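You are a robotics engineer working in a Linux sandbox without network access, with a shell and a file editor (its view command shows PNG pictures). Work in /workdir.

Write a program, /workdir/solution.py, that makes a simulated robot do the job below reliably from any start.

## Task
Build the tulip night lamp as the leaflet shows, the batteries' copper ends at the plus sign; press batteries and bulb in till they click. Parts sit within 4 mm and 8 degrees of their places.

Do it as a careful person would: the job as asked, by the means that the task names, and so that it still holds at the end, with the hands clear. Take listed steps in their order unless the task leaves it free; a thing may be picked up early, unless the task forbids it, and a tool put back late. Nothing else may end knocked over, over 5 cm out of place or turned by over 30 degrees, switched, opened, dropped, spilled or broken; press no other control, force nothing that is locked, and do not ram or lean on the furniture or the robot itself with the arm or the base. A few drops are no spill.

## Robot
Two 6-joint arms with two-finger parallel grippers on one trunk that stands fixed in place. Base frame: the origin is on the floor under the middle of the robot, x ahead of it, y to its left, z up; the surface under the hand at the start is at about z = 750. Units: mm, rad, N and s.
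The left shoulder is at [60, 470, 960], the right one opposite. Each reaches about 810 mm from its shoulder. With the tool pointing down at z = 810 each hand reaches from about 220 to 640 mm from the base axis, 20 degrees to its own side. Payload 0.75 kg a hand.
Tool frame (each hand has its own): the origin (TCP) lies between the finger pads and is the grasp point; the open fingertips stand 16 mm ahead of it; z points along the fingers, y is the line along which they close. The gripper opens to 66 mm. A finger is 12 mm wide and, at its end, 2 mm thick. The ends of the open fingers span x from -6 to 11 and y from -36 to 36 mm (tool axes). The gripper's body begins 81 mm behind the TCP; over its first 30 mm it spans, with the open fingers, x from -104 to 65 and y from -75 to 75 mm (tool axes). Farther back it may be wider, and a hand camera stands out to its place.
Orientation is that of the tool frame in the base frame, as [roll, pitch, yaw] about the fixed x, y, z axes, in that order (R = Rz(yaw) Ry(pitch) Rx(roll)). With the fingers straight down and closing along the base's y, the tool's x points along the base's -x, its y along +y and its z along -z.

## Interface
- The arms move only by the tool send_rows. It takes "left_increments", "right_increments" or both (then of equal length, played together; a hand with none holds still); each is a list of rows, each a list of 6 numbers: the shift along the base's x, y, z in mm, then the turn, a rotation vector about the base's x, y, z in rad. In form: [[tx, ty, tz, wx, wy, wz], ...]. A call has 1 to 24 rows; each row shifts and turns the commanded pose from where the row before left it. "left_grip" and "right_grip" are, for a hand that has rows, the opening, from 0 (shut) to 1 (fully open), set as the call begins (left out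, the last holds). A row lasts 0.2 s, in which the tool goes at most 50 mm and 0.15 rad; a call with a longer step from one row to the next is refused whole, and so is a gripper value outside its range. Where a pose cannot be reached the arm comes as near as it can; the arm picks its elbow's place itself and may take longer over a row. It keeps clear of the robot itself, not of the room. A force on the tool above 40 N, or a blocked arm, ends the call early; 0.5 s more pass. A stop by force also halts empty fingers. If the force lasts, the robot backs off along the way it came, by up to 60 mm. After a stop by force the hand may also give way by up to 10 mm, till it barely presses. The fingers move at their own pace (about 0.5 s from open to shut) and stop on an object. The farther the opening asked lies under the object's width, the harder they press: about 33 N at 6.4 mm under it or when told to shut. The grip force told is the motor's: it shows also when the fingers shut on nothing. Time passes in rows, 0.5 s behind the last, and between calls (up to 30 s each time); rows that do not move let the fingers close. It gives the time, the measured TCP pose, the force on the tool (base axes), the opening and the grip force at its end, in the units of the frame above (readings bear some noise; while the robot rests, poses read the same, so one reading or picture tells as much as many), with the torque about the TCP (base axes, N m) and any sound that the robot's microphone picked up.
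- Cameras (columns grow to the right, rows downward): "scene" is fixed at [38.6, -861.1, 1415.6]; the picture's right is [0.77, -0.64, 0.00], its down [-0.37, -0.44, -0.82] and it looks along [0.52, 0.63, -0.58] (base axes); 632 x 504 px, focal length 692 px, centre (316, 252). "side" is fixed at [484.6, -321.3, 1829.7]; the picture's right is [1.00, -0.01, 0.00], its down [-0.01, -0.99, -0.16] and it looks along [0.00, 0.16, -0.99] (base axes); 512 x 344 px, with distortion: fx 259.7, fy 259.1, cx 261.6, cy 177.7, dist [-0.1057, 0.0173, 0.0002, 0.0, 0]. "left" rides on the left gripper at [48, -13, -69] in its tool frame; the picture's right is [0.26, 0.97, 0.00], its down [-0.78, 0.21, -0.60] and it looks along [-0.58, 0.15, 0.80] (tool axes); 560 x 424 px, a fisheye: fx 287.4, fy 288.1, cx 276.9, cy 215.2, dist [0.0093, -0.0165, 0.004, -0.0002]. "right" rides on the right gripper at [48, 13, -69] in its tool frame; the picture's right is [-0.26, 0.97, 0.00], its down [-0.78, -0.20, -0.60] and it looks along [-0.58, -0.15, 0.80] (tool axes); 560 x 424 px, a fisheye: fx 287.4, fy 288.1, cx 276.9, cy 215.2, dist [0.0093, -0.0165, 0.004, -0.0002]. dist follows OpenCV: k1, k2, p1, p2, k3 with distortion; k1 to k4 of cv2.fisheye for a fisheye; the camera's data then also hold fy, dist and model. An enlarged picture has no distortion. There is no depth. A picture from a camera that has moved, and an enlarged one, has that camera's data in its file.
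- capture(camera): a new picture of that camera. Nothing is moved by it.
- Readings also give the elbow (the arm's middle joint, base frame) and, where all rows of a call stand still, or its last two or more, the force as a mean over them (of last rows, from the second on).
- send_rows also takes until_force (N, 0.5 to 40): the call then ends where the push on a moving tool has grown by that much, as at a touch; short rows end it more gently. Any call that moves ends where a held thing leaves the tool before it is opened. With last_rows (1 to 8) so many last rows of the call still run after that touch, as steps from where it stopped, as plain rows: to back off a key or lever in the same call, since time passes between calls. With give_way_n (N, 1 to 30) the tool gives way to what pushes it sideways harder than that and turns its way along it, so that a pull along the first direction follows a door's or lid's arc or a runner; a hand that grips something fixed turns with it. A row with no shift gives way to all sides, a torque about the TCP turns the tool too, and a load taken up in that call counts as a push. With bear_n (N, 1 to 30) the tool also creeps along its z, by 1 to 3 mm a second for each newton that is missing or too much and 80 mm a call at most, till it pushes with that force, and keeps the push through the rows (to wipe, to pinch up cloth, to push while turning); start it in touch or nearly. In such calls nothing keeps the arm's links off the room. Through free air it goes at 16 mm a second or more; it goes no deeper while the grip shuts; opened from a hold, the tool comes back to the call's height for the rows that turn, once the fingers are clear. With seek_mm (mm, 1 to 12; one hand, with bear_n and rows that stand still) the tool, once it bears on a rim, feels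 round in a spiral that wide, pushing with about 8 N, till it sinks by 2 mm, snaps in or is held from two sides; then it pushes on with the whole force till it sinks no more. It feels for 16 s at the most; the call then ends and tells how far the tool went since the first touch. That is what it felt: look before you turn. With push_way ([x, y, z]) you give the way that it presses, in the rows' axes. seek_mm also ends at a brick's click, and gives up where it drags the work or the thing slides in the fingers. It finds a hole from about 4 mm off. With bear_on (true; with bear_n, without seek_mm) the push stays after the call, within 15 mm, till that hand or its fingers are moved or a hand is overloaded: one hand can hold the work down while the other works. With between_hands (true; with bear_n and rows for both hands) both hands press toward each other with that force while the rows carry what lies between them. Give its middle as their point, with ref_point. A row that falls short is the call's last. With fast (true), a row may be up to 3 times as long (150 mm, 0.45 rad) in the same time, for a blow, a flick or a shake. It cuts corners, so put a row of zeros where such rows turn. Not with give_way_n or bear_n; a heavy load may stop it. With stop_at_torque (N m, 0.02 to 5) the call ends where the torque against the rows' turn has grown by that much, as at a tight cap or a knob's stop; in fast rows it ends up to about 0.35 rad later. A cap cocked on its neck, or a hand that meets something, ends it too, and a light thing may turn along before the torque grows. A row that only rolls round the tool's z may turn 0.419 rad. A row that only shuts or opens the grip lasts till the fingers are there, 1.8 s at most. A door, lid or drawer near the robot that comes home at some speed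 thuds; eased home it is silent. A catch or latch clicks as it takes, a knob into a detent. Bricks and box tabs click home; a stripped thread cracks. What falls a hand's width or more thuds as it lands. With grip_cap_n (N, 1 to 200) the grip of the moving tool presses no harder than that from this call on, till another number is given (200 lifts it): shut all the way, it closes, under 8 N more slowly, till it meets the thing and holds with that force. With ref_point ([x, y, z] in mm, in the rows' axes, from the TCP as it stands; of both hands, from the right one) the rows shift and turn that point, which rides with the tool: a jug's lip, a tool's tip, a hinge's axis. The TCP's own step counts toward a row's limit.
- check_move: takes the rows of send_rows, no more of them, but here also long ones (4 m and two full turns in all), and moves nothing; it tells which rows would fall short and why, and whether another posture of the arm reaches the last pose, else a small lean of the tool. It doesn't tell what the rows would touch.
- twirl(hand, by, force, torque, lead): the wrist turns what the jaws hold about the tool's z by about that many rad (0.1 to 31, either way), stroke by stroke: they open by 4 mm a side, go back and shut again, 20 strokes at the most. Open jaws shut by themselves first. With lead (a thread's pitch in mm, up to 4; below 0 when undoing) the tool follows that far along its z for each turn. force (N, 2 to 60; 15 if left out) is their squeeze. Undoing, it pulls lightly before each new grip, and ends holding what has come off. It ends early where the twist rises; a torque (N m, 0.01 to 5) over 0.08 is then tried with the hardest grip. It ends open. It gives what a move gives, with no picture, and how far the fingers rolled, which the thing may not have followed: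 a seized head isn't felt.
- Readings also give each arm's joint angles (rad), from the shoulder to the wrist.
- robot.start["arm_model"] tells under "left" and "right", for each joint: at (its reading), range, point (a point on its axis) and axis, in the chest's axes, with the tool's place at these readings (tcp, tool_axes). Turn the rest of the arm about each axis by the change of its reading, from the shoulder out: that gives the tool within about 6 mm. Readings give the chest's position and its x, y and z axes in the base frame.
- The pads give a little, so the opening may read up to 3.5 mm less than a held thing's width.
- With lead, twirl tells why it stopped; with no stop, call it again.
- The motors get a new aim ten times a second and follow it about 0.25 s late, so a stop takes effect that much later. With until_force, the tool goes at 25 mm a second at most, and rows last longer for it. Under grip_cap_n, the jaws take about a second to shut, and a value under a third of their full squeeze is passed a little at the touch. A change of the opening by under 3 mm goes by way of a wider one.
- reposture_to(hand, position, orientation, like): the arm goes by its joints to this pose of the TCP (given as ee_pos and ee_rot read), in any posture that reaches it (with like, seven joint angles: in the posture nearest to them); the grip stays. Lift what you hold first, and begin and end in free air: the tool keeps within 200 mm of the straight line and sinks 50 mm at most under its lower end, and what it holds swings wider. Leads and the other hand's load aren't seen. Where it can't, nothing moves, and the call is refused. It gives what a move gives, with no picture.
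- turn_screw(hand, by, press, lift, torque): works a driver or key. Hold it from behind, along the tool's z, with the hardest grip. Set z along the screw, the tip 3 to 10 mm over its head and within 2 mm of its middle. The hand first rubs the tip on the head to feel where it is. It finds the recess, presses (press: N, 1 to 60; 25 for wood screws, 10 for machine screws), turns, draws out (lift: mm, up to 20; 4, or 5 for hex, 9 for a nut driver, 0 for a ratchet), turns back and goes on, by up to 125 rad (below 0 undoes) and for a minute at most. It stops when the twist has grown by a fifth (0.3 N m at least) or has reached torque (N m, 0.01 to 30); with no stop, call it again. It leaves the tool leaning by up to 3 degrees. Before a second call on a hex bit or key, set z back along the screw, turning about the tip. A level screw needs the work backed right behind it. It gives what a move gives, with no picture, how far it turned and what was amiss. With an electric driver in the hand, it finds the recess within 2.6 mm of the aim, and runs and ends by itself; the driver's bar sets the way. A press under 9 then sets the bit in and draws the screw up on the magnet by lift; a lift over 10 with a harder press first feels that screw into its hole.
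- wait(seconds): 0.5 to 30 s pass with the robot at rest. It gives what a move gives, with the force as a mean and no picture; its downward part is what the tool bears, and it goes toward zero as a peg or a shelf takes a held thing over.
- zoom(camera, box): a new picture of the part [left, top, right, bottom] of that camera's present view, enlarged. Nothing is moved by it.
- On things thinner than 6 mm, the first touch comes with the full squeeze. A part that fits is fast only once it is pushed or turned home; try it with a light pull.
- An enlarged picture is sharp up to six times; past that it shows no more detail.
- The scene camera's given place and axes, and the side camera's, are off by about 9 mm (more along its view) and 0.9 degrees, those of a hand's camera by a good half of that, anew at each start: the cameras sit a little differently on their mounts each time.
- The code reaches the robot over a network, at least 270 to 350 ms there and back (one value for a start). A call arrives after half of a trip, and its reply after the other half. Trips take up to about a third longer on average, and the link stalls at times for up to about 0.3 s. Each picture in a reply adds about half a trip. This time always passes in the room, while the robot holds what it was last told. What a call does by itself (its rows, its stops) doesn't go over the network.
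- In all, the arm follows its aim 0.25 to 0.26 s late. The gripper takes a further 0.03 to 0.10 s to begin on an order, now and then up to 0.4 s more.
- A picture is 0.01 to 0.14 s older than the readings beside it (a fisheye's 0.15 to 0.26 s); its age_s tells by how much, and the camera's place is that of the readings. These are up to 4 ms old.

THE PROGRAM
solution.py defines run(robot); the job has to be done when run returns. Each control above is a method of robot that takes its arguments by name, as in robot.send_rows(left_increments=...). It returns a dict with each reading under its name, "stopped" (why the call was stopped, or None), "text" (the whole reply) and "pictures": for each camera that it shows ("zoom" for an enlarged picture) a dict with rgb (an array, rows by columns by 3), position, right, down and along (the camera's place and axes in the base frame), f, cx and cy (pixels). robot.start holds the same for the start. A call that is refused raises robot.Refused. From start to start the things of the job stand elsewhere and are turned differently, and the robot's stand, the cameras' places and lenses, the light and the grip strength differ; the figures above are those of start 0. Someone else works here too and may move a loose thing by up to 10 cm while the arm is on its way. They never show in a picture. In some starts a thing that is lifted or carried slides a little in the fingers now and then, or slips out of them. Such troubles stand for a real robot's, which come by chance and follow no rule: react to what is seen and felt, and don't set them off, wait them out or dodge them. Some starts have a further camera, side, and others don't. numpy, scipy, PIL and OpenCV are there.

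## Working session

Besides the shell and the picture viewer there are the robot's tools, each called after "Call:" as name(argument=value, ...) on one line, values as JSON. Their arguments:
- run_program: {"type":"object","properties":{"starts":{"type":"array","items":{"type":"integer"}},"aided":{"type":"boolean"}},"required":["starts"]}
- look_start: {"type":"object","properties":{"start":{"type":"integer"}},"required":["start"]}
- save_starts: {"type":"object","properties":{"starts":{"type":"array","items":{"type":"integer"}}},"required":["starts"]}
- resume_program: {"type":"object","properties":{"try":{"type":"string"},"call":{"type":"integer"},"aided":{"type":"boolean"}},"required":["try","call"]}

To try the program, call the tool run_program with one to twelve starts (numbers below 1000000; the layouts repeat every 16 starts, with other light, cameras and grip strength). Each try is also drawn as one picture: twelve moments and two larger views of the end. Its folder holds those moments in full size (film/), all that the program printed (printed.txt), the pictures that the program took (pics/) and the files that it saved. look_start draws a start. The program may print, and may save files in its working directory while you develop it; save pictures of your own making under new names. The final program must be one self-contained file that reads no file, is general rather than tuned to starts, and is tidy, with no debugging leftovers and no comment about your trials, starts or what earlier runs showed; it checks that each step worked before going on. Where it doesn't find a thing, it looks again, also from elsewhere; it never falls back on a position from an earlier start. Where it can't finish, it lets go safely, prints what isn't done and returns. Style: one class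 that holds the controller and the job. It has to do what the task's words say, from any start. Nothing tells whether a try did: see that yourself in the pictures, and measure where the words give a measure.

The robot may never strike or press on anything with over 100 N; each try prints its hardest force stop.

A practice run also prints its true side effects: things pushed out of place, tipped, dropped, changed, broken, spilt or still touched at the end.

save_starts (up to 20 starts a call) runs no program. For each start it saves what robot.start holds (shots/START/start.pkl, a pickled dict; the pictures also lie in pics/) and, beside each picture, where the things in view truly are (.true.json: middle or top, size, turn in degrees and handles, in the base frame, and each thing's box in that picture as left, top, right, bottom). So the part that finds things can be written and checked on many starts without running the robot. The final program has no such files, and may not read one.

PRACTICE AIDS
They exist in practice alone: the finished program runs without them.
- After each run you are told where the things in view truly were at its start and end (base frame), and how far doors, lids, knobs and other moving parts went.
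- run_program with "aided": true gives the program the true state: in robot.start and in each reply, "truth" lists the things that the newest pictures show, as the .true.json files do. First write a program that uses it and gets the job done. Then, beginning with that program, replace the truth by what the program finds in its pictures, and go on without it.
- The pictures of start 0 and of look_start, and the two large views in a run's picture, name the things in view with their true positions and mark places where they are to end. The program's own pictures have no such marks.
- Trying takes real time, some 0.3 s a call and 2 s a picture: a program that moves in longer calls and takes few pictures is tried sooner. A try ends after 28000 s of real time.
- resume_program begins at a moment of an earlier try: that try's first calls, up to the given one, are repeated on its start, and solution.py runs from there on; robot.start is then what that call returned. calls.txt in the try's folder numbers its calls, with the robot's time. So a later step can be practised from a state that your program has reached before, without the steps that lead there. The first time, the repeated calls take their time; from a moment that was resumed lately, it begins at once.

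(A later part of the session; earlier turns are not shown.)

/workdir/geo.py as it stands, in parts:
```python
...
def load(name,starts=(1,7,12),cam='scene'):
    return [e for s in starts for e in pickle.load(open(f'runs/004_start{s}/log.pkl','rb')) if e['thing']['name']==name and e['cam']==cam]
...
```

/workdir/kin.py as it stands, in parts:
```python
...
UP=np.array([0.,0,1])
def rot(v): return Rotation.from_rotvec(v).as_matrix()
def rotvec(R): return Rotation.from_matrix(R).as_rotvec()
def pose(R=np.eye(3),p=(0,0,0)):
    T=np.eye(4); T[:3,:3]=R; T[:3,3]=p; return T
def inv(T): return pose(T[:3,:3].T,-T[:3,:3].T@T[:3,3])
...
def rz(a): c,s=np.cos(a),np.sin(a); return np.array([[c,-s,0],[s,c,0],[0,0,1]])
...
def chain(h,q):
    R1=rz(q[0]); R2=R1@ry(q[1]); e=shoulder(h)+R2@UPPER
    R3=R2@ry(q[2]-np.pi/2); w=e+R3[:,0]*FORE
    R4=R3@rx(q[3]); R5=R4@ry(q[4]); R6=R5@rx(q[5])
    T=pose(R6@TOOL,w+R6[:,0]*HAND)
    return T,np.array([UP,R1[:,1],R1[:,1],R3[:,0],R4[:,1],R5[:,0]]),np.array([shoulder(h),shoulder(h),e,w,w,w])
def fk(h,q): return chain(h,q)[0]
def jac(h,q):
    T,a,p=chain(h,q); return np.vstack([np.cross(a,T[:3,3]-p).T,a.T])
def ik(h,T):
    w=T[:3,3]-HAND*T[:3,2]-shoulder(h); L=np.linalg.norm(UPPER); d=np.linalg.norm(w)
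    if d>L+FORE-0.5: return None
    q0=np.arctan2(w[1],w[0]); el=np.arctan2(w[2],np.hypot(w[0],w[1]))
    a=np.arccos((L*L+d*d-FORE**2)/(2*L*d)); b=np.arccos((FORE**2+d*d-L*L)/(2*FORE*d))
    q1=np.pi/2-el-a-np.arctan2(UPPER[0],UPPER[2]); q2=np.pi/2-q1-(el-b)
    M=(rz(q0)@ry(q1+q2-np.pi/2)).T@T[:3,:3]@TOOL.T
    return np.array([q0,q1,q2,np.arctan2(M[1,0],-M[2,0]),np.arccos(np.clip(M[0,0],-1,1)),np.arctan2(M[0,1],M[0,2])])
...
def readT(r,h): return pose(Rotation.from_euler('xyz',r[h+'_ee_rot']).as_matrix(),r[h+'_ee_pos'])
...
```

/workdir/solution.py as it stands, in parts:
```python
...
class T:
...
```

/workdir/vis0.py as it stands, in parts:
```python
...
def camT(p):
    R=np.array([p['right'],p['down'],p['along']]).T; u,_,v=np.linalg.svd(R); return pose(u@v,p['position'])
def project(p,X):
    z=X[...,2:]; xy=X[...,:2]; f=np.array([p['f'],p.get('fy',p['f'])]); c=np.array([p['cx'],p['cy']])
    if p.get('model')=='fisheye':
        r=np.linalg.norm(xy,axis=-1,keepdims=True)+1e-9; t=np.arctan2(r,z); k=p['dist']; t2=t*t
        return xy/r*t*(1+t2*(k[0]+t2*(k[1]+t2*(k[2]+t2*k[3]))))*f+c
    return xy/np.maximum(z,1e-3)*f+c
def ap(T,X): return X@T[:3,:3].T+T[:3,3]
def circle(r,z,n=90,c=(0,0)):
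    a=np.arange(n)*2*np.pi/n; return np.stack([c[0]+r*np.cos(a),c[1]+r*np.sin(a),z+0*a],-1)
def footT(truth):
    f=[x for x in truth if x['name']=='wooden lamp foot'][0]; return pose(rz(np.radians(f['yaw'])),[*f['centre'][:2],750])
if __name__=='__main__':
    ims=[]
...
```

View /workdir/pics/m.png

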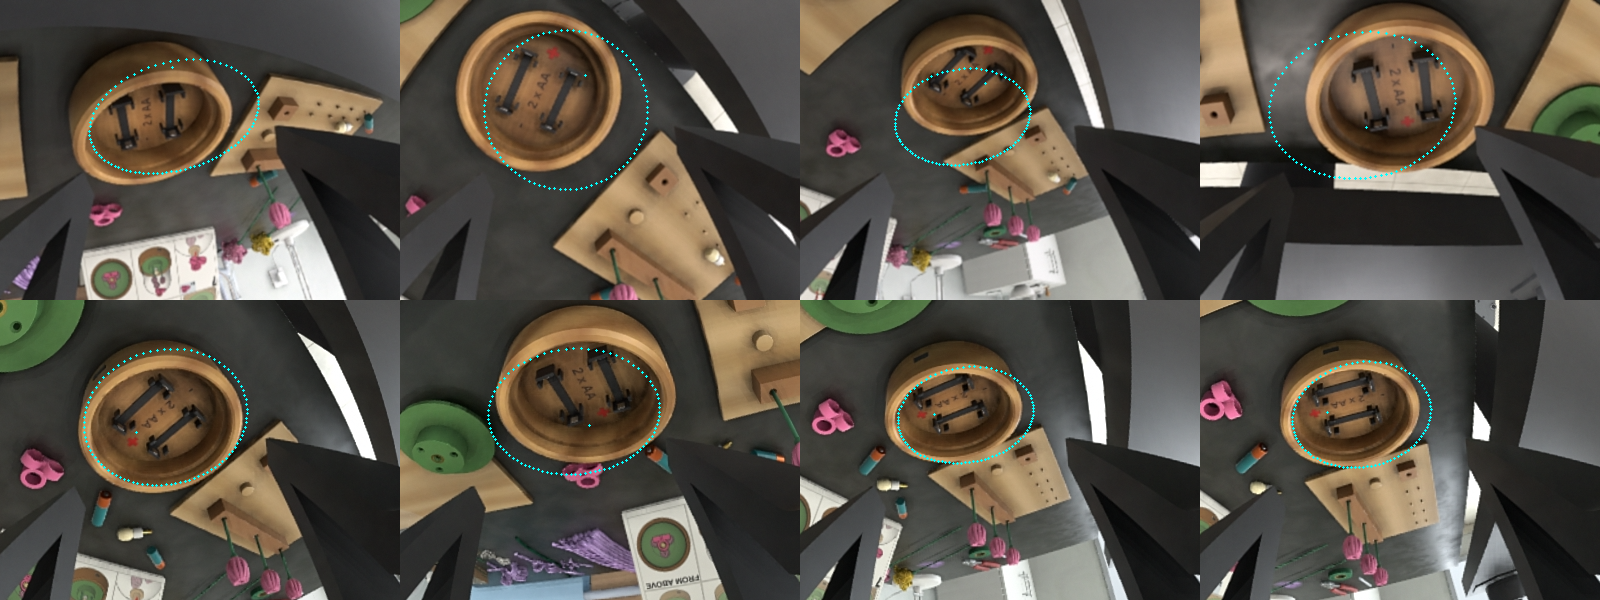

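```bash
cd /workdir; cat > a1.py <<'EOF'
from vis0 import *
from scipy.optimize import least_squares
np.set_printoptions(precision=1,suppress=True,linewidth=200)
for s in (4,11):
    D=pickle.load(open(f'runs/005_start{s}/log.pkl','rb'))
    M=[m for m in D['moves'][1:]]
    Q=np.array([ik('right',readT(m['read'],'right')) for m in M]); S=np.diff(Q,axis=0); Q=Q[1:]; M=M[1:]
    ok=np.array(['right_mean force' in m['read'] for m in M])
    def U(x): return np.array([ik('right',pose(m['cmd'][:3,:3]@rot(x[3:6]),m['cmd'][:3,3]+x[:3]*1000)) for m in M])-Q
    def res(x): return ((U(x)-np.sign(S)*x[6:12])*(abs(S)>0.015)).ravel()
    x=least_squares(res,np.zeros(12)+1e-4,loss='soft_l1',f_scale=0.003).x
    print('off',x[:6]*1000,'b',x[6:]*1000); u=U(x)
    TAU=np.array([np.vstack([jac('right',q)[:3]/1000,jac('right',q)[3:]]).T@np.r_[m['read']['right_force'],m['read']['right_wrist_torque']] for q,m in zip(Q,M)])
    for j in range(6):
        a=u[S[:,j]>0.015,j]*1000; b=u[S[:,j]<-0.015,j]*1000
        k=np.polyfit(u[:,j],TAU[:,j],1)
        print(s,j,'pos %.1f+-%.1f neg %.1f+-%.1f'%(a.mean(),a.std(),b.mean(),b.std()),'kp %.1f off %.2f res %.3f'%(k[0],k[1],np.std(np.polyval(k,u[:,j])-TAU[:,j])),'tau pos %.2f+-%.2f neg %.2f'%(TAU[S[:,j]>0.015,j].mean(),TAU[S[:,j]>0.015,j].std(),TAU[S[:,j]<-0.015,j].mean()))
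    if s==4:
        for i in list(range(8))+list(range(len(M)-24,len(M))): print(S[i]*1000,u[i]*1000,np.round(TAU[i],2).tolist())
EOF
python3 a1.py
```

```text
off [ -0.5   0.2   5.9 -11.1 -12.4   1.4] b [2.3 6.4 6.2 3.2 5.2 3.8]
4 0 pos 2.3+-2.9 neg -2.3+-2.3 kp -19.5 off -0.05 res 0.312 tau pos -0.08+-0.35 neg -0.05
4 1 pos 0.2+-3.8 neg -22.9+-6.5 kp -8.2 off 0.04 res 0.527 tau pos 0.43+-0.47 neg 0.16
4 2 pos 1.0+-3.1 neg -11.3+-3.6 kp -195.9 off -0.99 res 0.874 tau pos -1.43+-0.41 neg 1.97
4 3 pos 4.2+-5.9 neg -2.7+-4.9 kp 3.3 off -0.02 res 0.143 tau pos -0.01+-0.15 neg -0.03
4 4 pos 0.9+-3.6 neg -9.1+-3.8 kp 61.6 off 0.31 res 0.682 tau pos 0.87+-0.66 neg -0.45
4 5 pos 4.4+-6.8 neg -4.7+-5.9 kp -0.5 off -0.00 res 0.025 tau pos -0.00+-0.03 neg 0.00
[ 263.9 -272.7  820.7 -796.  -988.3  356.3] [ -2.1 -15.6   0.6  -7.9 -15.1   4.3] [0.15, -0.09, -1.95, -0.18, -0.64, 0.03]
[ -305.9   598.8 -1088.1   855.   1092.4 -1492.2] [ -0.2   0.5 -11.6   3.8   4.6  -2.9] [0.5, 0.47, 1.86, 0.14, 1.03, 0.01]
[-329.8 -770.9  965.5  425.1 -678.8 -867.8] [ -1.3 -18.8   2.9   4.6  -6.   -2.2] [-0.09, -0.08, -1.61, 0.23, -0.75, -0.03]
[  216.1  1069.  -1284.3  -354.2   899.7 -1721.8] [ 2.9 -3.2 -8.6  0.2 -0.2 -5.2] [0.13, 0.62, 2.24, -0.05, 1.4, -0.0]
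[-483.4 -879.3 1347.4  767.3 -871.2  959.3] [  4.1 -23.2   4.2   6.  -11.8   1.9] [-0.51, 0.31, -1.28, 0.16, -0.76, -0.03]
[  908.8   955.3 -1585.9 -1210.   1016.8  4298.7] [ 3.6 -8.7 -2.  -3.7 -6.   6.2] [-0.38, 1.03, 2.39, 0.29, 1.62, -0.01]
[  -79.7  -877.8  1245.5   114.2  -975.9 -1735.6] [ -4.3 -26.8   4.6   4.6 -12.8  -3.4] [0.25, -0.08, -1.66, -0.09, -0.86, -0.03]
[ -311.5   231.7  -339.7   267.7   304.9 -2757.1] [-3.8  1.4 -7.9  3.  -2.9  0.1] [0.11, 0.7, 1.96, 0.01, 0.84, 0.01]
[30.   5.1  2.9 -5.2 -2.3  8.9] [ 2.   0.3 -6.1  1.5 -2.9 -1.8] [-0.49, 0.08, 0.25, -0.16, 0.07, 0.01]
[-25.9   1.9  -2.2   0.2   1.3  -0. ] [-2.1 -1.6 -3.8  1.3 -4.2 -1.8] [0.14, -0.93, -0.74, 0.08, 0.02, 0.01]
[-28.6   0.1   0.7  -2.6  -1.4   0.9] [-3.5 -1.7 -4.4  3.9 -2.8 -2.7] [-0.13, -0.83, -0.97, -0.03, -0.16, 0.03]
[23.5  0.5  2.1  1.6 -0.8 -1.4] [ 3.  -2.1 -6.7  2.3 -2.  -1.2] [-0.31, -0.45, -0.23, -0.15, 0.13, -0.03]
[ 2.2 26.5 -0.3 -2.2  0.4  3.4] [ 0.8  0.9 -5.6  4.4 -2.7 -4.6] [-0.5, 0.1, 0.89, -0.27, 0.45, -0.03]
[-0.5  0.5  0.   2.4 -0.8 -1.9] [  1.3 -29.2  -6.3   2.1  -1.5  -2.8] [-0.45, 1.12, 0.32, -0.12, -0.3, 0.02]
[  1.  -26.7   1.    1.8  -2.9  -0.1] [  0.3 -32.   -8.1   0.4   1.6  -2.8] [0.15, 0.57, -0.81, 0.06, -0.79, 0.01]
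[-0.5 -1.   0.  -0.   1.  -0.5] [ 0.9 -1.5 -7.4  0.2  0.3 -2.2] [0.05, -0.35, -0.44, 0.04, -0.08, 0.03]
[ 0.2  0.1 26.4 -2.4 -0.9  1.5] [ 0.7 -2.1 -3.6  2.5  1.6 -3.7] [0.16, -1.14, -1.03, 0.05, -0.19, -0.01]
[  0.5   0.8 -16.4   0.9   1.3   1. ] [  0.2  -2.4 -17.4   1.7  -0.   -4.7] [0.25, 0.6, 1.99, 0.14, 1.07, -0.0]
[ -0.8   1.2 -32.3   3.8   0.3  -4. ] [  1.   -3.1 -15.3  -2.   -0.6  -0.7] [0.19, 0.68, 1.85, 0.1, 0.94, 0.02]
[ 0.1 -0.2 18.4 -1.3  0.2  0.9] [ 0.9 -3.4 -3.4 -0.8 -0.5 -1.6] [-0.17, -0.75, -0.9, -0.14, -0.33, -0.04]
[-0.7  0.6  0.5 52.9  1.5 -2.4] [ 1.8 -4.  -3.6  5.8 -2.3  1.9] [-0.21, -0.42, 0.21, -0.14, 0.2, -0.01]
[  0.8  -0.3   0.6 -48.7  -0.4  -1.9] [ 0.7 -3.8 -4.5 -5.  -1.6  2.7] [-0.25, -0.02, 0.08, -0.04, 0.05, 0.02]
[ -1.1  -0.5   1.7 -62.7  -3.1   0.8] [ 1.5 -3.3 -6.5 -1.7  1.7  0.7] [-0.25, -0.08, 0.51, -0.13, 0.26, -0.03]
[ 1.4  0.6 -0.4 50.5  3.2  4.6] [ 0.4 -3.9 -5.8  7.2 -1.7 -2.7] [-0.06, -0.24, 0.19, -0.11, 0.15, -0.03]
[-0.7  1.  -0.4  7.9 55.1 -3. ] [ 1.1 -5.2 -5.6 -1.5  3.8  1.2] [0.66, -0.29, -0.83, 0.36, -0.54, 0.03]
[ -0.3   0.5   0.6   3.9 -53.1  -4.9] [ 1.4 -5.4 -5.9 -4.7 -3.6  5.2] [0.13, -0.5, -0.36, 0.01, 0.03, -0.01]
[ -0.5   0.3   0.3  -1.5 -56.1   1.5] [ 1.8 -5.3 -6.1 -2.5 -8.1  2.6] [-0.1, -0.51, -0.25, -0.02, 0.16, -0.01]
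[ 0.7 -0.4  1.1 -2.4 47.1  2.8] [ 1.2 -5.3 -7.3 -0.8  5.3  0.8] [-0.06, 0.15, -0.09, -0.08, -0.24, -0.02]
[ 0.1 -0.3  1.4 -0.2 -0.6 57.2] [ 1.6 -5.2 -8.3 -1.7  5.2  4.7] [0.03, -0.6, -0.69, -0.0, -0.22, 0.01]
[ -0.   -0.1   0.9   0.4  -0.3 -55.3] [ 1.2 -4.9 -9.7 -1.   6.2 -1.1] [-0.36, -0.13, -0.11, -0.12, -0.13, -0.0]
[  0.6   1.5  -1.6  -2.    1.9 -56.2] [ 0.2 -6.  -8.6  2.   5.1 -5.8] [-0.08, 0.13, 0.09, -0.01, -0.09, 0.03]
[ 0.2 -0.3  0.8 -0.1 -0.  56.2] [ 0.4 -6.1 -8.9  1.   4.4 -1.1] [-0.17, -0.0, 0.13, -0.04, 0.01, 0.01]
off [ -0.2   0.6   2.6  -6.9 -10.8   2.5] b [2.4 6.8 7.1 3.6 4.  2.9]
11 0 pos 2.3+-2.3 neg -2.2+-3.7 kp -8.9 off -0.08 res 0.305 tau pos -0.14+-0.37 neg -0.04
11 1 pos -0.6+-3.9 neg -17.1+-6.0 kp -8.0 off -0.04 res 0.489 tau pos 0.26+-0.52 neg -0.00
11 2 pos 3.9+-3.2 neg -11.0+-3.7 kp -192.0 off -0.53 res 0.725 tau pos -1.53+-0.44 neg 1.94
11 3 pos 5.6+-4.7 neg -2.3+-2.8 kp 9.5 off 0.02 res 0.177 tau pos 0.12+-0.17 neg -0.02
11 4 pos -0.7+-3.9 neg -7.8+-3.5 kp 69.7 off 0.34 res 0.671 tau pos 0.71+-0.60 neg -0.53
11 5 pos 2.7+-5.6 neg -2.5+-5.5 kp -0.6 off 0.00 res 0.028 tau pos -0.01+-0.03 neg 0.01
```

```bash
cd /workdir; cat > fit0.py <<'EOF'
from vis0 import *
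def ramp(x,a,b): return np.clip((x-a)/(b-a),0,1)
def band(x,a,b,c,d): return ramp(x,a,b)*ramp(x,d,c)
def colours(rgb):
    hsv=cv2.cvtColor(rgb.astype(np.float32)/255,cv2.COLOR_RGB2HSV); h,s,v=hsv[...,0],hsv[...,1],hsv[...,2]
    hs=(h+180)%360-180
    return {'wood':band(h,14,22,42,52)*ramp(s,.22,.36)*ramp(v,.10,.2),
            'black':ramp(s,.42,.25)*ramp(v,.42,.3),
            'red':band(hs,-20,-10,8,16)*ramp(s,.5,.62)*ramp(v,.15,.25),
            'any':np.ones_like(h)}
def prep(p):
    v=dict(p); rgb=cv2.GaussianBlur(p['rgb'].astype(np.float32),(0,0),0.6)
    c=colours(rgb); v['names']=list(c); v['maps']=np.dstack(list(c.values())); v['tone']=rgb; v['T']=camT(p)
    return v
def sample(img,uv):
    uv=uv.astype(np.float32); return cv2.remap(img,uv[...,0],uv[...,1],cv2.INTER_LINEAR,borderMode=cv2.BORDER_REPLICATE)
def lathe(profile):
    """profile: closed polygon [(r,z,colour of the face to the next point)], counter-clockwise in (r,z)"""
    rz_=np.array([p[:2] for p in profile],float); lo=rz_.min(0)-1; k=5
    img=np.zeros((((rz_.max(0)+1-lo)*k).astype(int)+1)[::-1],np.uint8); cv2.fillPoly(img,[np.round((rz_-lo)*k*16).astype(np.int32)],1,shift=4)
    img=cv2.erode(img,np.ones((3,3),np.uint8)); img[:,:k+2]=img[:,k+2:k+3]
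    return dict(rz=rz_,col=[p[2] for p in profile],img=img,lo=lo,k=k)
def hidden(m,P,eye):
    d=eye-P; L=np.linalg.norm(d,axis=1,keepdims=True); t=np.geomspace(0.8,150,40)
    X=P[:,None]+(d/L)[:,None]*np.minimum(t[None],L)[...,None]
    i=((np.hypot(X[...,0],X[...,1])-m['lo'][0])*m['k']+.5).astype(int); j=((X[...,2]-m['lo'][1])*m['k']+.5).astype(int)
    H,W=m['img'].shape
    return m['img'][np.clip(j,0,H-1),np.clip(i,0,W-1)].any(1)
def contour(m,eye,step):
    out=[]; Z=m['rz']; n=len(Z); D=np.roll(Z,-1,0)-Z; D/=np.linalg.norm(D,axis=1)[:,None]; N=np.stack([D[:,1],-D[:,0]],1)
    re,az=np.hypot(eye[0],eye[1]),np.arctan2(eye[1],eye[0])
    lift=lambda v,a: np.stack([v[...,0]*np.cos(a),v[...,0]*np.sin(a),v[...,1]+0*a],-1)
    for i in range(n):
        r,z=Z[i]; c0,c1=m['col'][i-1],m['col'][i]
        if r>0:
            k=max(12,int(2*np.pi*r/step)); a=np.arange(k)*2*np.pi/k; P=lift(Z[i],a); T=np.stack([-np.sin(a),np.cos(a),0*a],-1)
            e=eye-P; e/=np.linalg.norm(e,axis=1)[:,None]
            f0=(lift(N[i-1],a)*e).sum(1); f1=(lift(N[i],a)*e).sum(1); convex=D[i-1,0]*D[i,1]-D[i-1,1]*D[i,0]>0
            s0=(f0>0)&((f1<=0)&convex|(f1>0.1)&(f0>0.1)&(c0!=c1)); s1=(f1>0)&(f0<=0)&convex
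            if c0: out.append((P[s0],T[s0],lift(D[i-1],a)[s0],c0))
            if c1: out.append((P[s1],T[s1],-lift(D[i],a)[s1],c1))
        if c1 and N[i,0]>0.05:
            cs=(N[i,0]*r-N[i,1]*(eye[2]-z))/(N[i,0]*re+1e-9)
            if abs(cs)<1:
                L=np.linalg.norm(Z[(i+1)%n]-Z[i]); k=max(1,int(round(L/step))); Q=Z[i]+D[i]*((np.arange(k)+.5)*L/k)[:,None]
                for sg in (-1,1):
                    a=np.full(k,az+sg*np.arccos(cs)); out.append((lift(Q,a),lift(D[i],a),lift(N[i],a),c1))
    for a,b,A,face,c in m.get('lines',()):
        a,b=np.array(a,float),np.array(b,float); k=max(2,int(np.linalg.norm(b-a)/step*1.5))
        if face is None or np.dot(face,eye-a)<0:
            P=a+(b-a)*((np.arange(k)+.5)/k)[:,None]; out.append((P,np.tile((b-a)/np.linalg.norm(b-a),(k,1)),np.tile(np.array(A,float),(k,1)),c))
    P,T,A=(np.vstack([o[i] for o in out]) for i in range(3)); C=np.concatenate([[o[3]]*len(o[0]) for o in out])
    ok=~hidden(m,P,eye)
    return P[ok],T[ok],A[ok],C[ok]
def edges(v,m,T,reach):
    Tc=inv(v['T'])@T; eye=inv(Tc)[:3,3]
    P,Tg,A,C=contour(m,eye,m['step']); uv=project(v,ap(Tc,P)); t=project(v,ap(Tc,P+.05*Tg))-uv; t/=np.linalg.norm(t,axis=1)[:,None]+1e-12
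    n=np.stack([t[:,1],-t[:,0]],1); n*=np.sign(((project(v,ap(Tc,P+.05*A))-uv)*n).sum(1))[:,None]
    H,W=v['rgb'].shape[:2]; ok=(uv>3).all(1)&(uv<(W-4,H-4)).all(1)&(ap(Tc,P)[:,2]>5)
    if 'mask' in v: ok&=sample(v['mask'],uv[None])[0]<.5
    P,C,uv,n=P[ok],C[ok],uv[ok],n[ok]
    if len(P)<6: return None
    s=np.arange(-int(2*reach)-6,int(2*reach)+7)/2; g=uv[:,None]+n[:,None]*s[None,:,None]
    tone=sample(v['tone'],g); mem=np.zeros(g.shape[:2],np.float32)
    for c in set(C): mem[C==c]=sample(v['maps'][...,v['names'].index(c)],g[C==c])
    grad=np.linalg.norm(tone[:,7:-3]-tone[:,3:-7],axis=2); inside,outside=mem[:,:-10],mem[:,10:]; s=s[5:-5]
    peak=(grad[:,1:-1]>=grad[:,:-2])&(grad[:,1:-1]>grad[:,2:])
    q=(grad/(grad+12)*inside*(1-.6*outside))[:,1:-1]*peak
    k=np.argmax(q*np.exp(-.5*(s[1:-1]/reach*1.2)**2),1); i=np.arange(len(k))
    a,b,c=grad[i,k],grad[i,k+1],grad[i,k+2]
    off=s[k+1]+np.clip(.25*(a-c)/np.minimum(a-2*b+c,-1e-6),-.25,.25)
    return P,n,uv+n*off[:,None],q[i,k],Tc
def fit(v,m,T,reaches,prior=None):
    """prior: (T0, sigmas[6]) in the frame of T0"""
    for reach in reaches:
        e=edges(v,m,T,reach)
        if e is None: return T,0,None
        P,n,tgt,q,Tc=e
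        for it in range(3):
            Tc=inv(v['T'])@T; uv=project(v,ap(Tc,P)); r=((tgt-uv)*n).sum(1)
            G=np.stack([((project(v,ap(Tc,P+.01*d))-uv)*n).sum(1)/.01 for d in np.eye(3)],1); J=np.hstack([G,np.cross(P,G)])
            w=np.minimum(q*3,1)/(1+(r/max(.6,reach*(.5,.3,.2)[it]))**2)**2/max(1,reach/2)**2
            Hs=J.T@(J*w[:,None]); b=J.T@(w*r)
            if prior is not None:
                E=inv(prior[0])@T; W=1/np.asarray(prior[1])**2; B=np.zeros((6,6)); B[:3,:3]=B[3:,3:]=E[:3,:3]
                Hs+=B.T@(B*W[:,None]); b-=B.T@(W*np.r_[E[:3,3],rotvec(E[:3,:3])])
            x=np.linalg.solve(Hs+1e-6*np.eye(6),b); T=T@pose(rot(x[3:]),x[:3])
    good=(abs(r)<1.2)&(q>.08)
    return T,good.mean(),dict(uv=uv,good=good,H=Hs,rms=np.sqrt((r[good]**2).mean()) if good.any() else 9,r=r,P=P)
def coarse(v,m,Ts,d=3):
    """score of poses"""
    out=[]
    Tc=inv(v['T'])@Ts[len(Ts)//2]; P,Tg,A,C=contour(m,inv(Tc)[:3,3],m['step']*2)
    M=inv(v['T'])@np.array(Ts); f=lambda X: project(v,np.einsum('kij,nj->kni',M[:,:3,:3],X)+M[:,None,:3,3])
    uv=f(P); t=f(P+.05*Tg)-uv; t/=np.linalg.norm(t,axis=2)[...,None]+1e-12; n=np.stack([t[...,1],-t[...,0]],2); n*=np.sign(((f(P+.05*A)-uv)*n).sum(2))[...,None]
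    sc=np.zeros(len(Ts))
    for c in set(C):
        im=cv2.GaussianBlur(v['maps'][...,v['names'].index(c)],(0,0),d/2); k=C==c
        sc+=(sample(im,uv[:,k]-d*n[:,k])-sample(im,uv[:,k]+d*n[:,k])).sum(1)
    return sc/len(P)
FLOOR=10;HY=21.5;PLUS=(35,0)
def footmodel(FLOOR=FLOOR,HY=HY,strip=1.5,details=True):
    m=lathe([(0,0,None),(66,0,'wood'),(66,41,'wood'),(64,43,'wood'),(59.5,43,'wood'),(57.5,41,'wood'),(57.5,30,None),(52.5,30,None),(52.5,FLOOR,None),(0,FLOOR,None)]); m['step']=3
    L=[]
    for y in (-HY,HY):
        for sg in (-1,1): L.append(((-14,y+4*sg,FLOOR+strip),(14,y+4*sg,FLOOR+strip),(0,sg,0),(0,sg,0),'black')); L.append(((-14,y+4*sg,FLOOR),(14,y+4*sg,FLOOR),(0,sg,-1),(0,-sg,0),'black'))
    if details: m['lines']=L
    return m
def draw(v,info,k=1):
    im=cv2.resize(v['rgb'],None,fx=k,fy=k,interpolation=cv2.INTER_CUBIC)
    for uv,g in zip(info['uv'],info['good']): cv2.circle(im,tuple(int(round(x)) for x in (uv+.5)*k-.5),1 if k>1 else 0,(0,255,255) if g else (255,0,0),-1)
    return im
if __name__=='__main__':
    import time
    m=footmodel(); rim=footmodel(details=False); ims=[]
    for s in (4,11):
        D=pickle.load(open(f'runs/005_start{s}/log.pkl','rb')); F=footT(D['truth']); out=[]; t0=time.time()
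        dark=np.max([e['pic']['rgb'].max(2) for e in D['log']],0)
        mask=np.zeros((424,560),np.uint8); cv2.fillPoly(mask,[np.array([(190,172),(198,215),(170,424),(0,424),(0,255),(80,245)]),np.array([(345,128),(560,150),(560,424),(420,424),(345,185)])],1)
        for e in D['log']:
            v=prep(e['pic']); v['mask']=mask.astype(np.float32)
            Ts=[pose(F[:3,:3],F[:3,3]+(x,y,z)) for z in (-15,0,15) for x in range(-48,49,4) for y in range(-48,49,4)]
            T=Ts[np.argmax(coarse(v,rim,Ts))]
            T,sc,info=fit(v,rim,T,(8,5,3,2),(T,[30]*3+[.1,.1,.001]))
            best=max((fit(v,m,T@pose(rz(a)),(4,3,2,2,2),(T@pose(rz(a)),[30]*3+[.1,.1,.1])) for a in (-.08,0,.08)),key=lambda x:x[1]); T,sc,info=best
            out.append(dict(Tc=inv(v['T'])@T,H=info['H'],score=sc,rms=info['rms'],cam=v['T'],read=e['read'],tag=e['tag'],F=F))
            if len(out) in(1,2,3,37): ims.append(draw(v,info,2)[:560,250:900])
        print(time.time()-t0,np.round([o['score'] for o in out],2),np.mean([o['rms'] for o in out]))
        pickle.dump(out,open(f'pics/fits{s}.pkl','wb'))
    Image.fromarray(np.vstack([np.hstack(ims[1:4]),np.hstack(ims[5:])])).save('pics/m.png')
EOF
python3 fit0.py
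```

```text
34.20094537734985 [0.96 0.83 0.66 0.86 0.92 0.88 0.93 0.53 0.89 0.86 0.94 0.87 0.88 0.5
 0.51 0.91 0.73 0.91 0.7  0.86 0.95 0.9  0.91 0.91 0.56 0.92 0.96 0.62
 0.94 0.88 0.91 0.84 0.63 0.85 0.73 0.69 0.92 0.82 0.91 0.91 0.92 0.92
 0.94 0.91 0.93 0.86 0.88 0.9  0.93 0.86 0.92 0.9  0.9  0.86 0.91 0.87
 0.91 0.9  0.89 0.9  0.9 ] 0.4341558893560507
29.277539491653442 [0.95 0.94 0.9  0.91 0.62 0.89 0.96 0.89 0.92 0.88 0.97 0.89 0.91 0.87
 0.98 0.91 0.97 0.92 0.97 0.97 0.97 0.58 0.9  0.78 0.92 0.94 0.93 0.53
 0.95 0.91 0.94 0.9  0.92 0.89 0.91 0.86 0.67 0.73 0.68 0.95 0.7  0.71
 0.72 0.72 0.71 0.92 0.7  0.91 0.72 0.7  0.71 0.67 0.72 0.93 0.75 0.89
 0.72 0.94 0.72 0.75 0.73] 0.4604872263204386
```

View /workdir/pics/m.png

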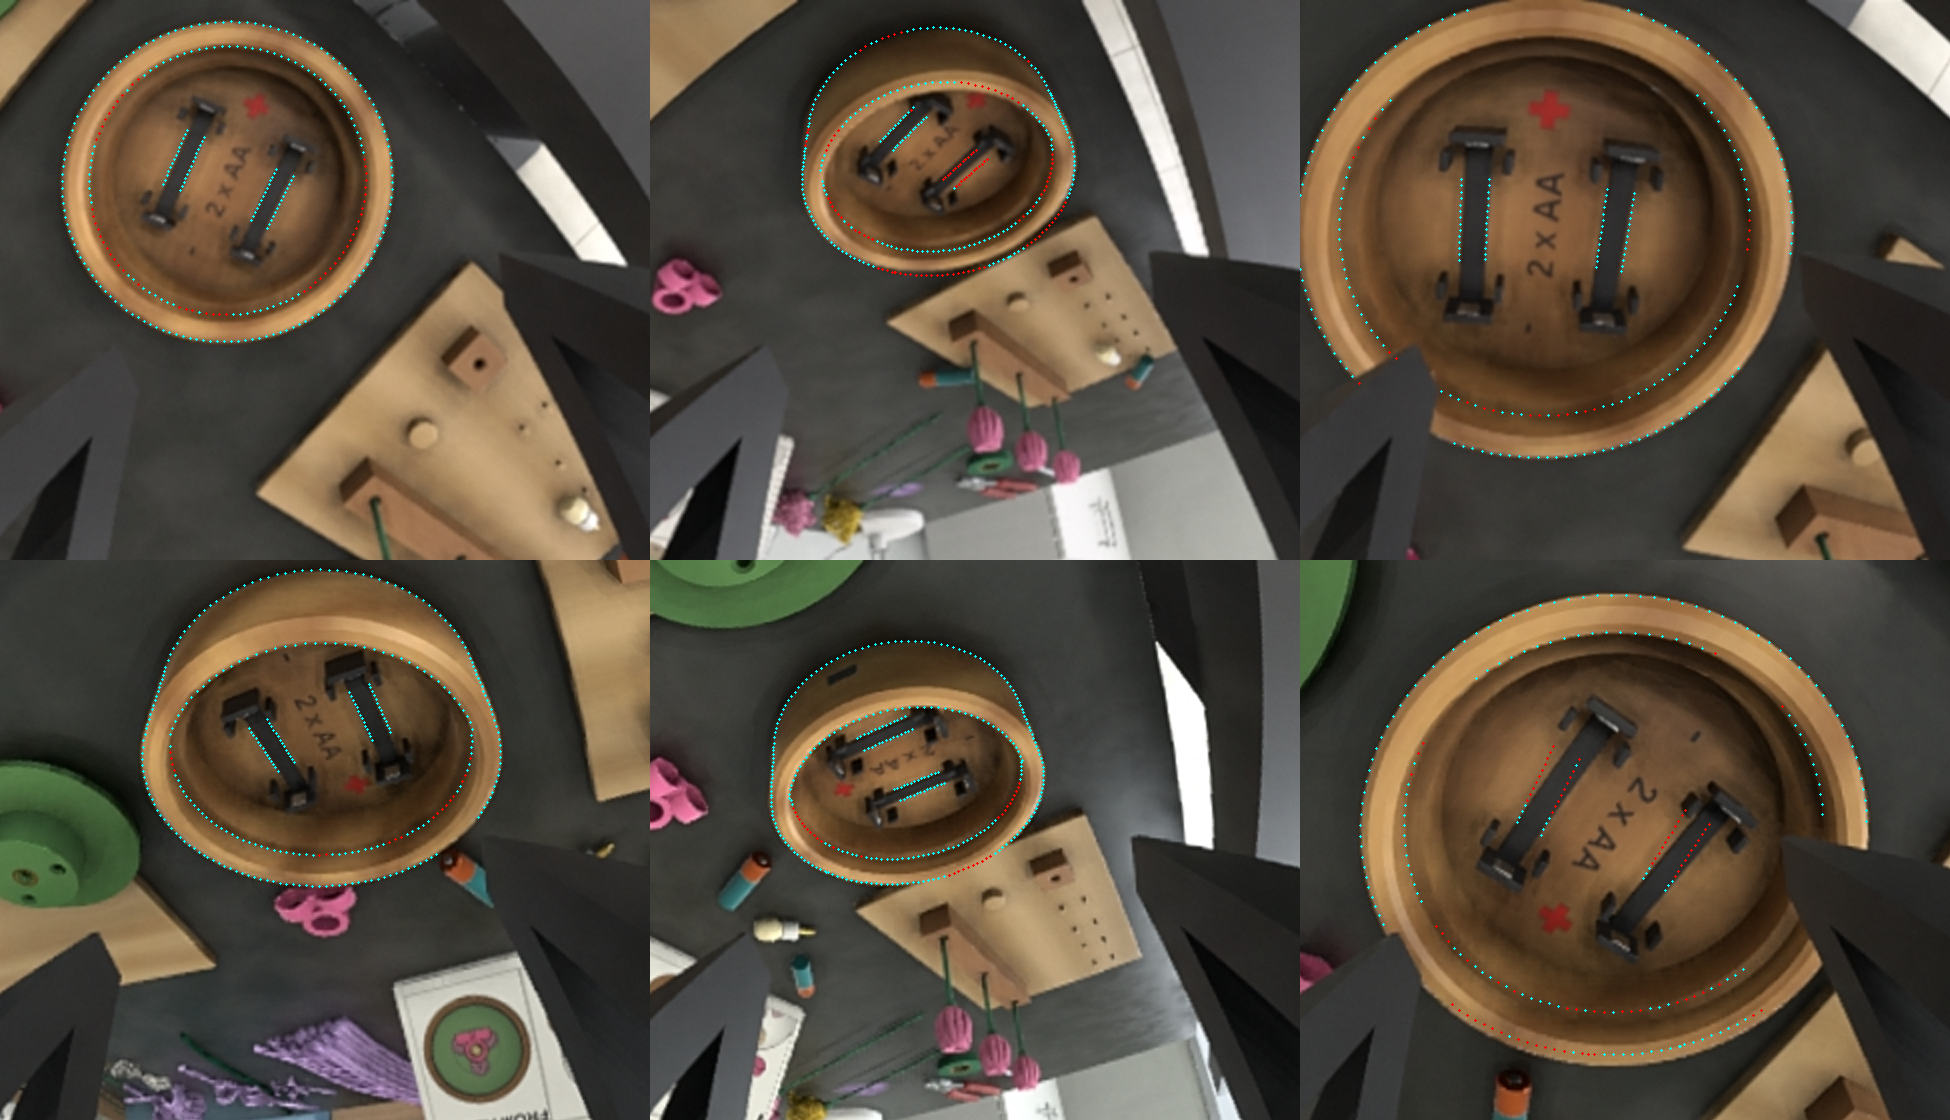

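```bash
cd /workdir; cat > a2.py <<'EOF'
from vis0 import *
from scipy.optimize import least_squares
import sys
np.set_printoptions(precision=2,suppress=True,linewidth=200)
def se3(x): return pose(rot(x[3:]),x[:3])
def grav(h,q):
    T,a,p=chain(h,q); w=p[3]; e=p[2]
    masses=[((p[1]+e)/2,0.8,1),((e+w)/2,0.8,2),(w+T[:3,2]*80-T[:3,0]*15,0.9,5)]
    return np.array([sum(m*a[j]@np.cross(c-p[j],-UP)*9.81e-3 for c,m,k in masses if k>=j) for j in range(6)])
for s in (4,11):
    O=[o for o in pickle.load(open(f'pics/fits{s}.pkl','rb')) if o['score']>0.82]
    for o in O:
        o['Tr']=readT(o['read'],'right'); o['q']=ik('right',o['Tr']); o['X']=inv(o['Tr'])@o['cam']; o['g']=grav('right',o['q'])
    X=pose(Rotation.from_matrix([o['X'][:3,:3] for o in O]).mean().as_matrix(),np.mean([o['X'][:3,3] for o in O],0))
    print(len(O),'mount',X[:3].round(4).tolist(), np.std([o['X'][:3,3] for o in O],0))
    def errs(x,mode):
        R=[]
        for o in O:
            dq=x[:6]+(x[18:24]*o['g'] if mode>0 else 0)+(x[24:30]*np.tanh(o['g']/0.05) if mode>1 else 0)
            C=fk('right',o['q']+dq)@X@se3(x[6:12]); E=inv(o['Tc'])@inv(C)@o['F']@se3(x[12:18])
            E=pose(p=(0,0,-35))@E@pose(p=(0,0,35))
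            R.append(np.r_[E[:3,3],np.degrees(rotvec(E[:3,:3]))])
        return np.array(R)
    sg=np.r_[[.1]*6,[5]*3,[.012]*3,[.3,.3,.1,.0005,.0005,.005],[.05]*6,[.02]*6]
    for mode in (0,1,2):
        x=least_squares(lambda x:np.r_[(errs(x*sg,mode)/[.5,.5,.5,.4,.4,.6]).ravel(),x],np.zeros(30),loss='soft_l1').x*sg
        e=errs(x,mode); print('mode',mode,'dq deg',np.degrees(x[:6]),'mount',x[6:9],np.degrees(x[9:12]),'\n   c',np.degrees(x[18:24]),'bl',np.degrees(x[24:30]),'rms',e.std(0))
    if s==4: print(np.c_[e,[o['g'] for o in O]][-26:])
EOF
python3 a2.py
```

```text
50 mount [[-0.254, -0.7756, -0.5779, 47.4032], [0.9672, -0.2043, -0.1509, 12.7503], [-0.001, -0.5972, 0.8021, -69.7284]] [0.28 0.26 0.19]
mode 0 dq deg [-0.49  0.37 -0.57  3.45 -3.64  1.66] mount [-1.42  5.57 -0.56] [ 0.02 -0.21 -0.09] 
   c [0. 0. 0. 0. 0. 0.] bl [0. 0. 0. 0. 0. 0.] rms [0.4  0.35 0.27 0.26 0.33 0.77]
mode 1 dq deg [-0.26 -0.05 -0.46  3.43 -3.7   1.68] mount [-1.7   5.56 -1.39] [ 0.03 -0.19 -0.08] 
   c [ 0.    0.05  0.07  0.05 -0.55  0.53] bl [0. 0. 0. 0. 0. 0.] rms [0.37 0.36 0.28 0.28 0.33 0.76]
mode 2 dq deg [-0.28 -0.04 -0.46  3.42 -3.67  1.64] mount [-1.76  5.48 -1.28] [ 0.03 -0.18 -0.07] 
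   c [-0.    0.05  0.06  0.06 -0.31  0.14] bl [-0.   -0.   -0.02 -0.   -0.06  0.46] rms [0.34 0.38 0.27 0.29 0.33 0.75]
[[-0.05  0.34  0.19 -0.36  0.95  0.98  0.    6.59  3.74 -0.02  0.05  0.01]
 [ 0.25  0.01 -0.16 -0.12 -0.27 -1.38  0.    6.28  3.27  0.01  0.14  0.  ]
 [-0.03 -0.03 -0.17  0.06 -0.01  0.87  0.    6.28  3.25  0.01  0.13  0.  ]
 [ 0.11  0.07 -0.14  0.02 -0.08  0.36  0.    6.3   3.25  0.01  0.13  0.  ]
 [ 0.13  0.05 -0.36 -0.05 -0.24  0.49  0.    6.29  3.25  0.01  0.13  0.  ]
 [-0.1  -0.09  0.13 -0.09 -0.27 -0.2   0.    6.29  3.24  0.01  0.13  0.  ]
 [-0.07 -0.19 -0.38 -0.05  0.01  0.43  0.    6.36  3.17  0.01  0.11  0.  ]
 [-0.22 -0.04  0.04  0.06  0.02  0.32  0.    6.36  3.16  0.01  0.11  0.  ]
 [-0.33  0.37  0.35 -0.01 -0.19  0.55  0.    6.29  3.24  0.01  0.13  0.  ]
 [-0.2   0.21 -0.04 -0.05 -0.26 -1.06  0.    6.29  3.25  0.01  0.13  0.  ]
 [ 0.13  0.25 -0.38 -0.06 -0.15  0.15  0.    6.21  3.17  0.01  0.12  0.  ]
 [-0.64 -0.05  0.07 -0.05 -0.04  0.45  0.    6.26  3.21  0.01  0.13  0.  ]
 [-0.26 -0.01  0.07  0.03 -0.17  1.34  0.    6.36  3.3   0.01  0.15  0.  ]
 [-0.07  0.05 -0.11  0.01 -0.21 -1.1   0.    6.3   3.25  0.01  0.14  0.  ]
 [ 0.15 -0.31 -0.04  0.05 -0.05  0.33  0.    6.3   3.25 -0.01  0.13  0.01]
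 [-0.1  -0.08 -0.23 -0.04 -0.12 -1.73  0.    6.3   3.25  0.01  0.13  0.  ]
 [-0.   -0.02 -0.4   0.03 -0.13  0.49  0.    6.3   3.25  0.03  0.13 -0.  ]
 [-0.27 -0.15 -0.17 -0.09 -0.26 -1.5   0.    6.3   3.24  0.01  0.13  0.  ]
 [ 0.32  0.15 -0.28 -0.01 -0.19 -0.47  0.    6.26  3.2   0.01  0.09  0.  ]
 [ 0.09  0.11 -0.09  0.04 -0.05  0.35  0.    6.3   3.24  0.01  0.13  0.  ]
 [-0.37 -0.22  0.19  0.04 -0.37  0.79  0.    6.34  3.27  0.01  0.17  0.  ]
 [-0.24 -0.19 -0.03 -0.08 -0.14 -1.58  0.    6.3   3.24  0.01  0.14  0.  ]
 [-0.18 -0.12 -0.14 -0.01 -0.11 -0.6   0.    6.3   3.23  0.02  0.13  0.  ]
 [-0.19 -0.12 -0.1   0.   -0.19  0.43  0.    6.29  3.23  0.01  0.13  0.  ]
 [ 0.09 -0.22 -0.02 -0.04 -0.13 -0.21  0.    6.3   3.23  0.01  0.13  0.  ]
 [-0.   -0.26 -0.03 -0.09 -0.17 -0.27  0.    6.3   3.23  0.01  0.13  0.  ]]
38 mount [[-0.2558, -0.7755, -0.5772, 47.7216], [0.9667, -0.2051, -0.1528, 13.0055], [0.0001, -0.5971, 0.8022, -69.8744]] [0.39 0.43 0.21]
mode 0 dq deg [-0.2   0.35 -0.27  0.11  2.48 -1.36] mount [ 1.4  -1.89  0.75] [-0.78  0.13  0.04] 
   c [0. 0. 0. 0. 0. 0.] bl [0. 0. 0. 0. 0. 0.] rms [0.36 0.37 0.45 0.27 0.26 0.8 ]
mode 1 dq deg [-0.6   1.04 -0.61  0.11  2.61 -1.51] mount [ 1.43 -2.43  1.71] [-0.77  0.11  0.03] 
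   c [-0.   -0.09 -0.05 -0.29  0.1  -0.57] bl [0. 0. 0. 0. 0. 0.] rms [0.4  0.43 0.34 0.33 0.26 0.81]
mode 2 dq deg [-0.67  1.07 -0.61  0.11  2.64 -1.56] mount [ 1.36 -2.64  1.9 ] [-0.72  0.11  0.03] 
   c [-0.   -0.1  -0.07 -0.43  0.51 -0.08] bl [ 0.    0.04 -0.02 -0.   -0.12 -0.23] rms [0.38 0.4  0.33 0.35 0.26 0.81]
```

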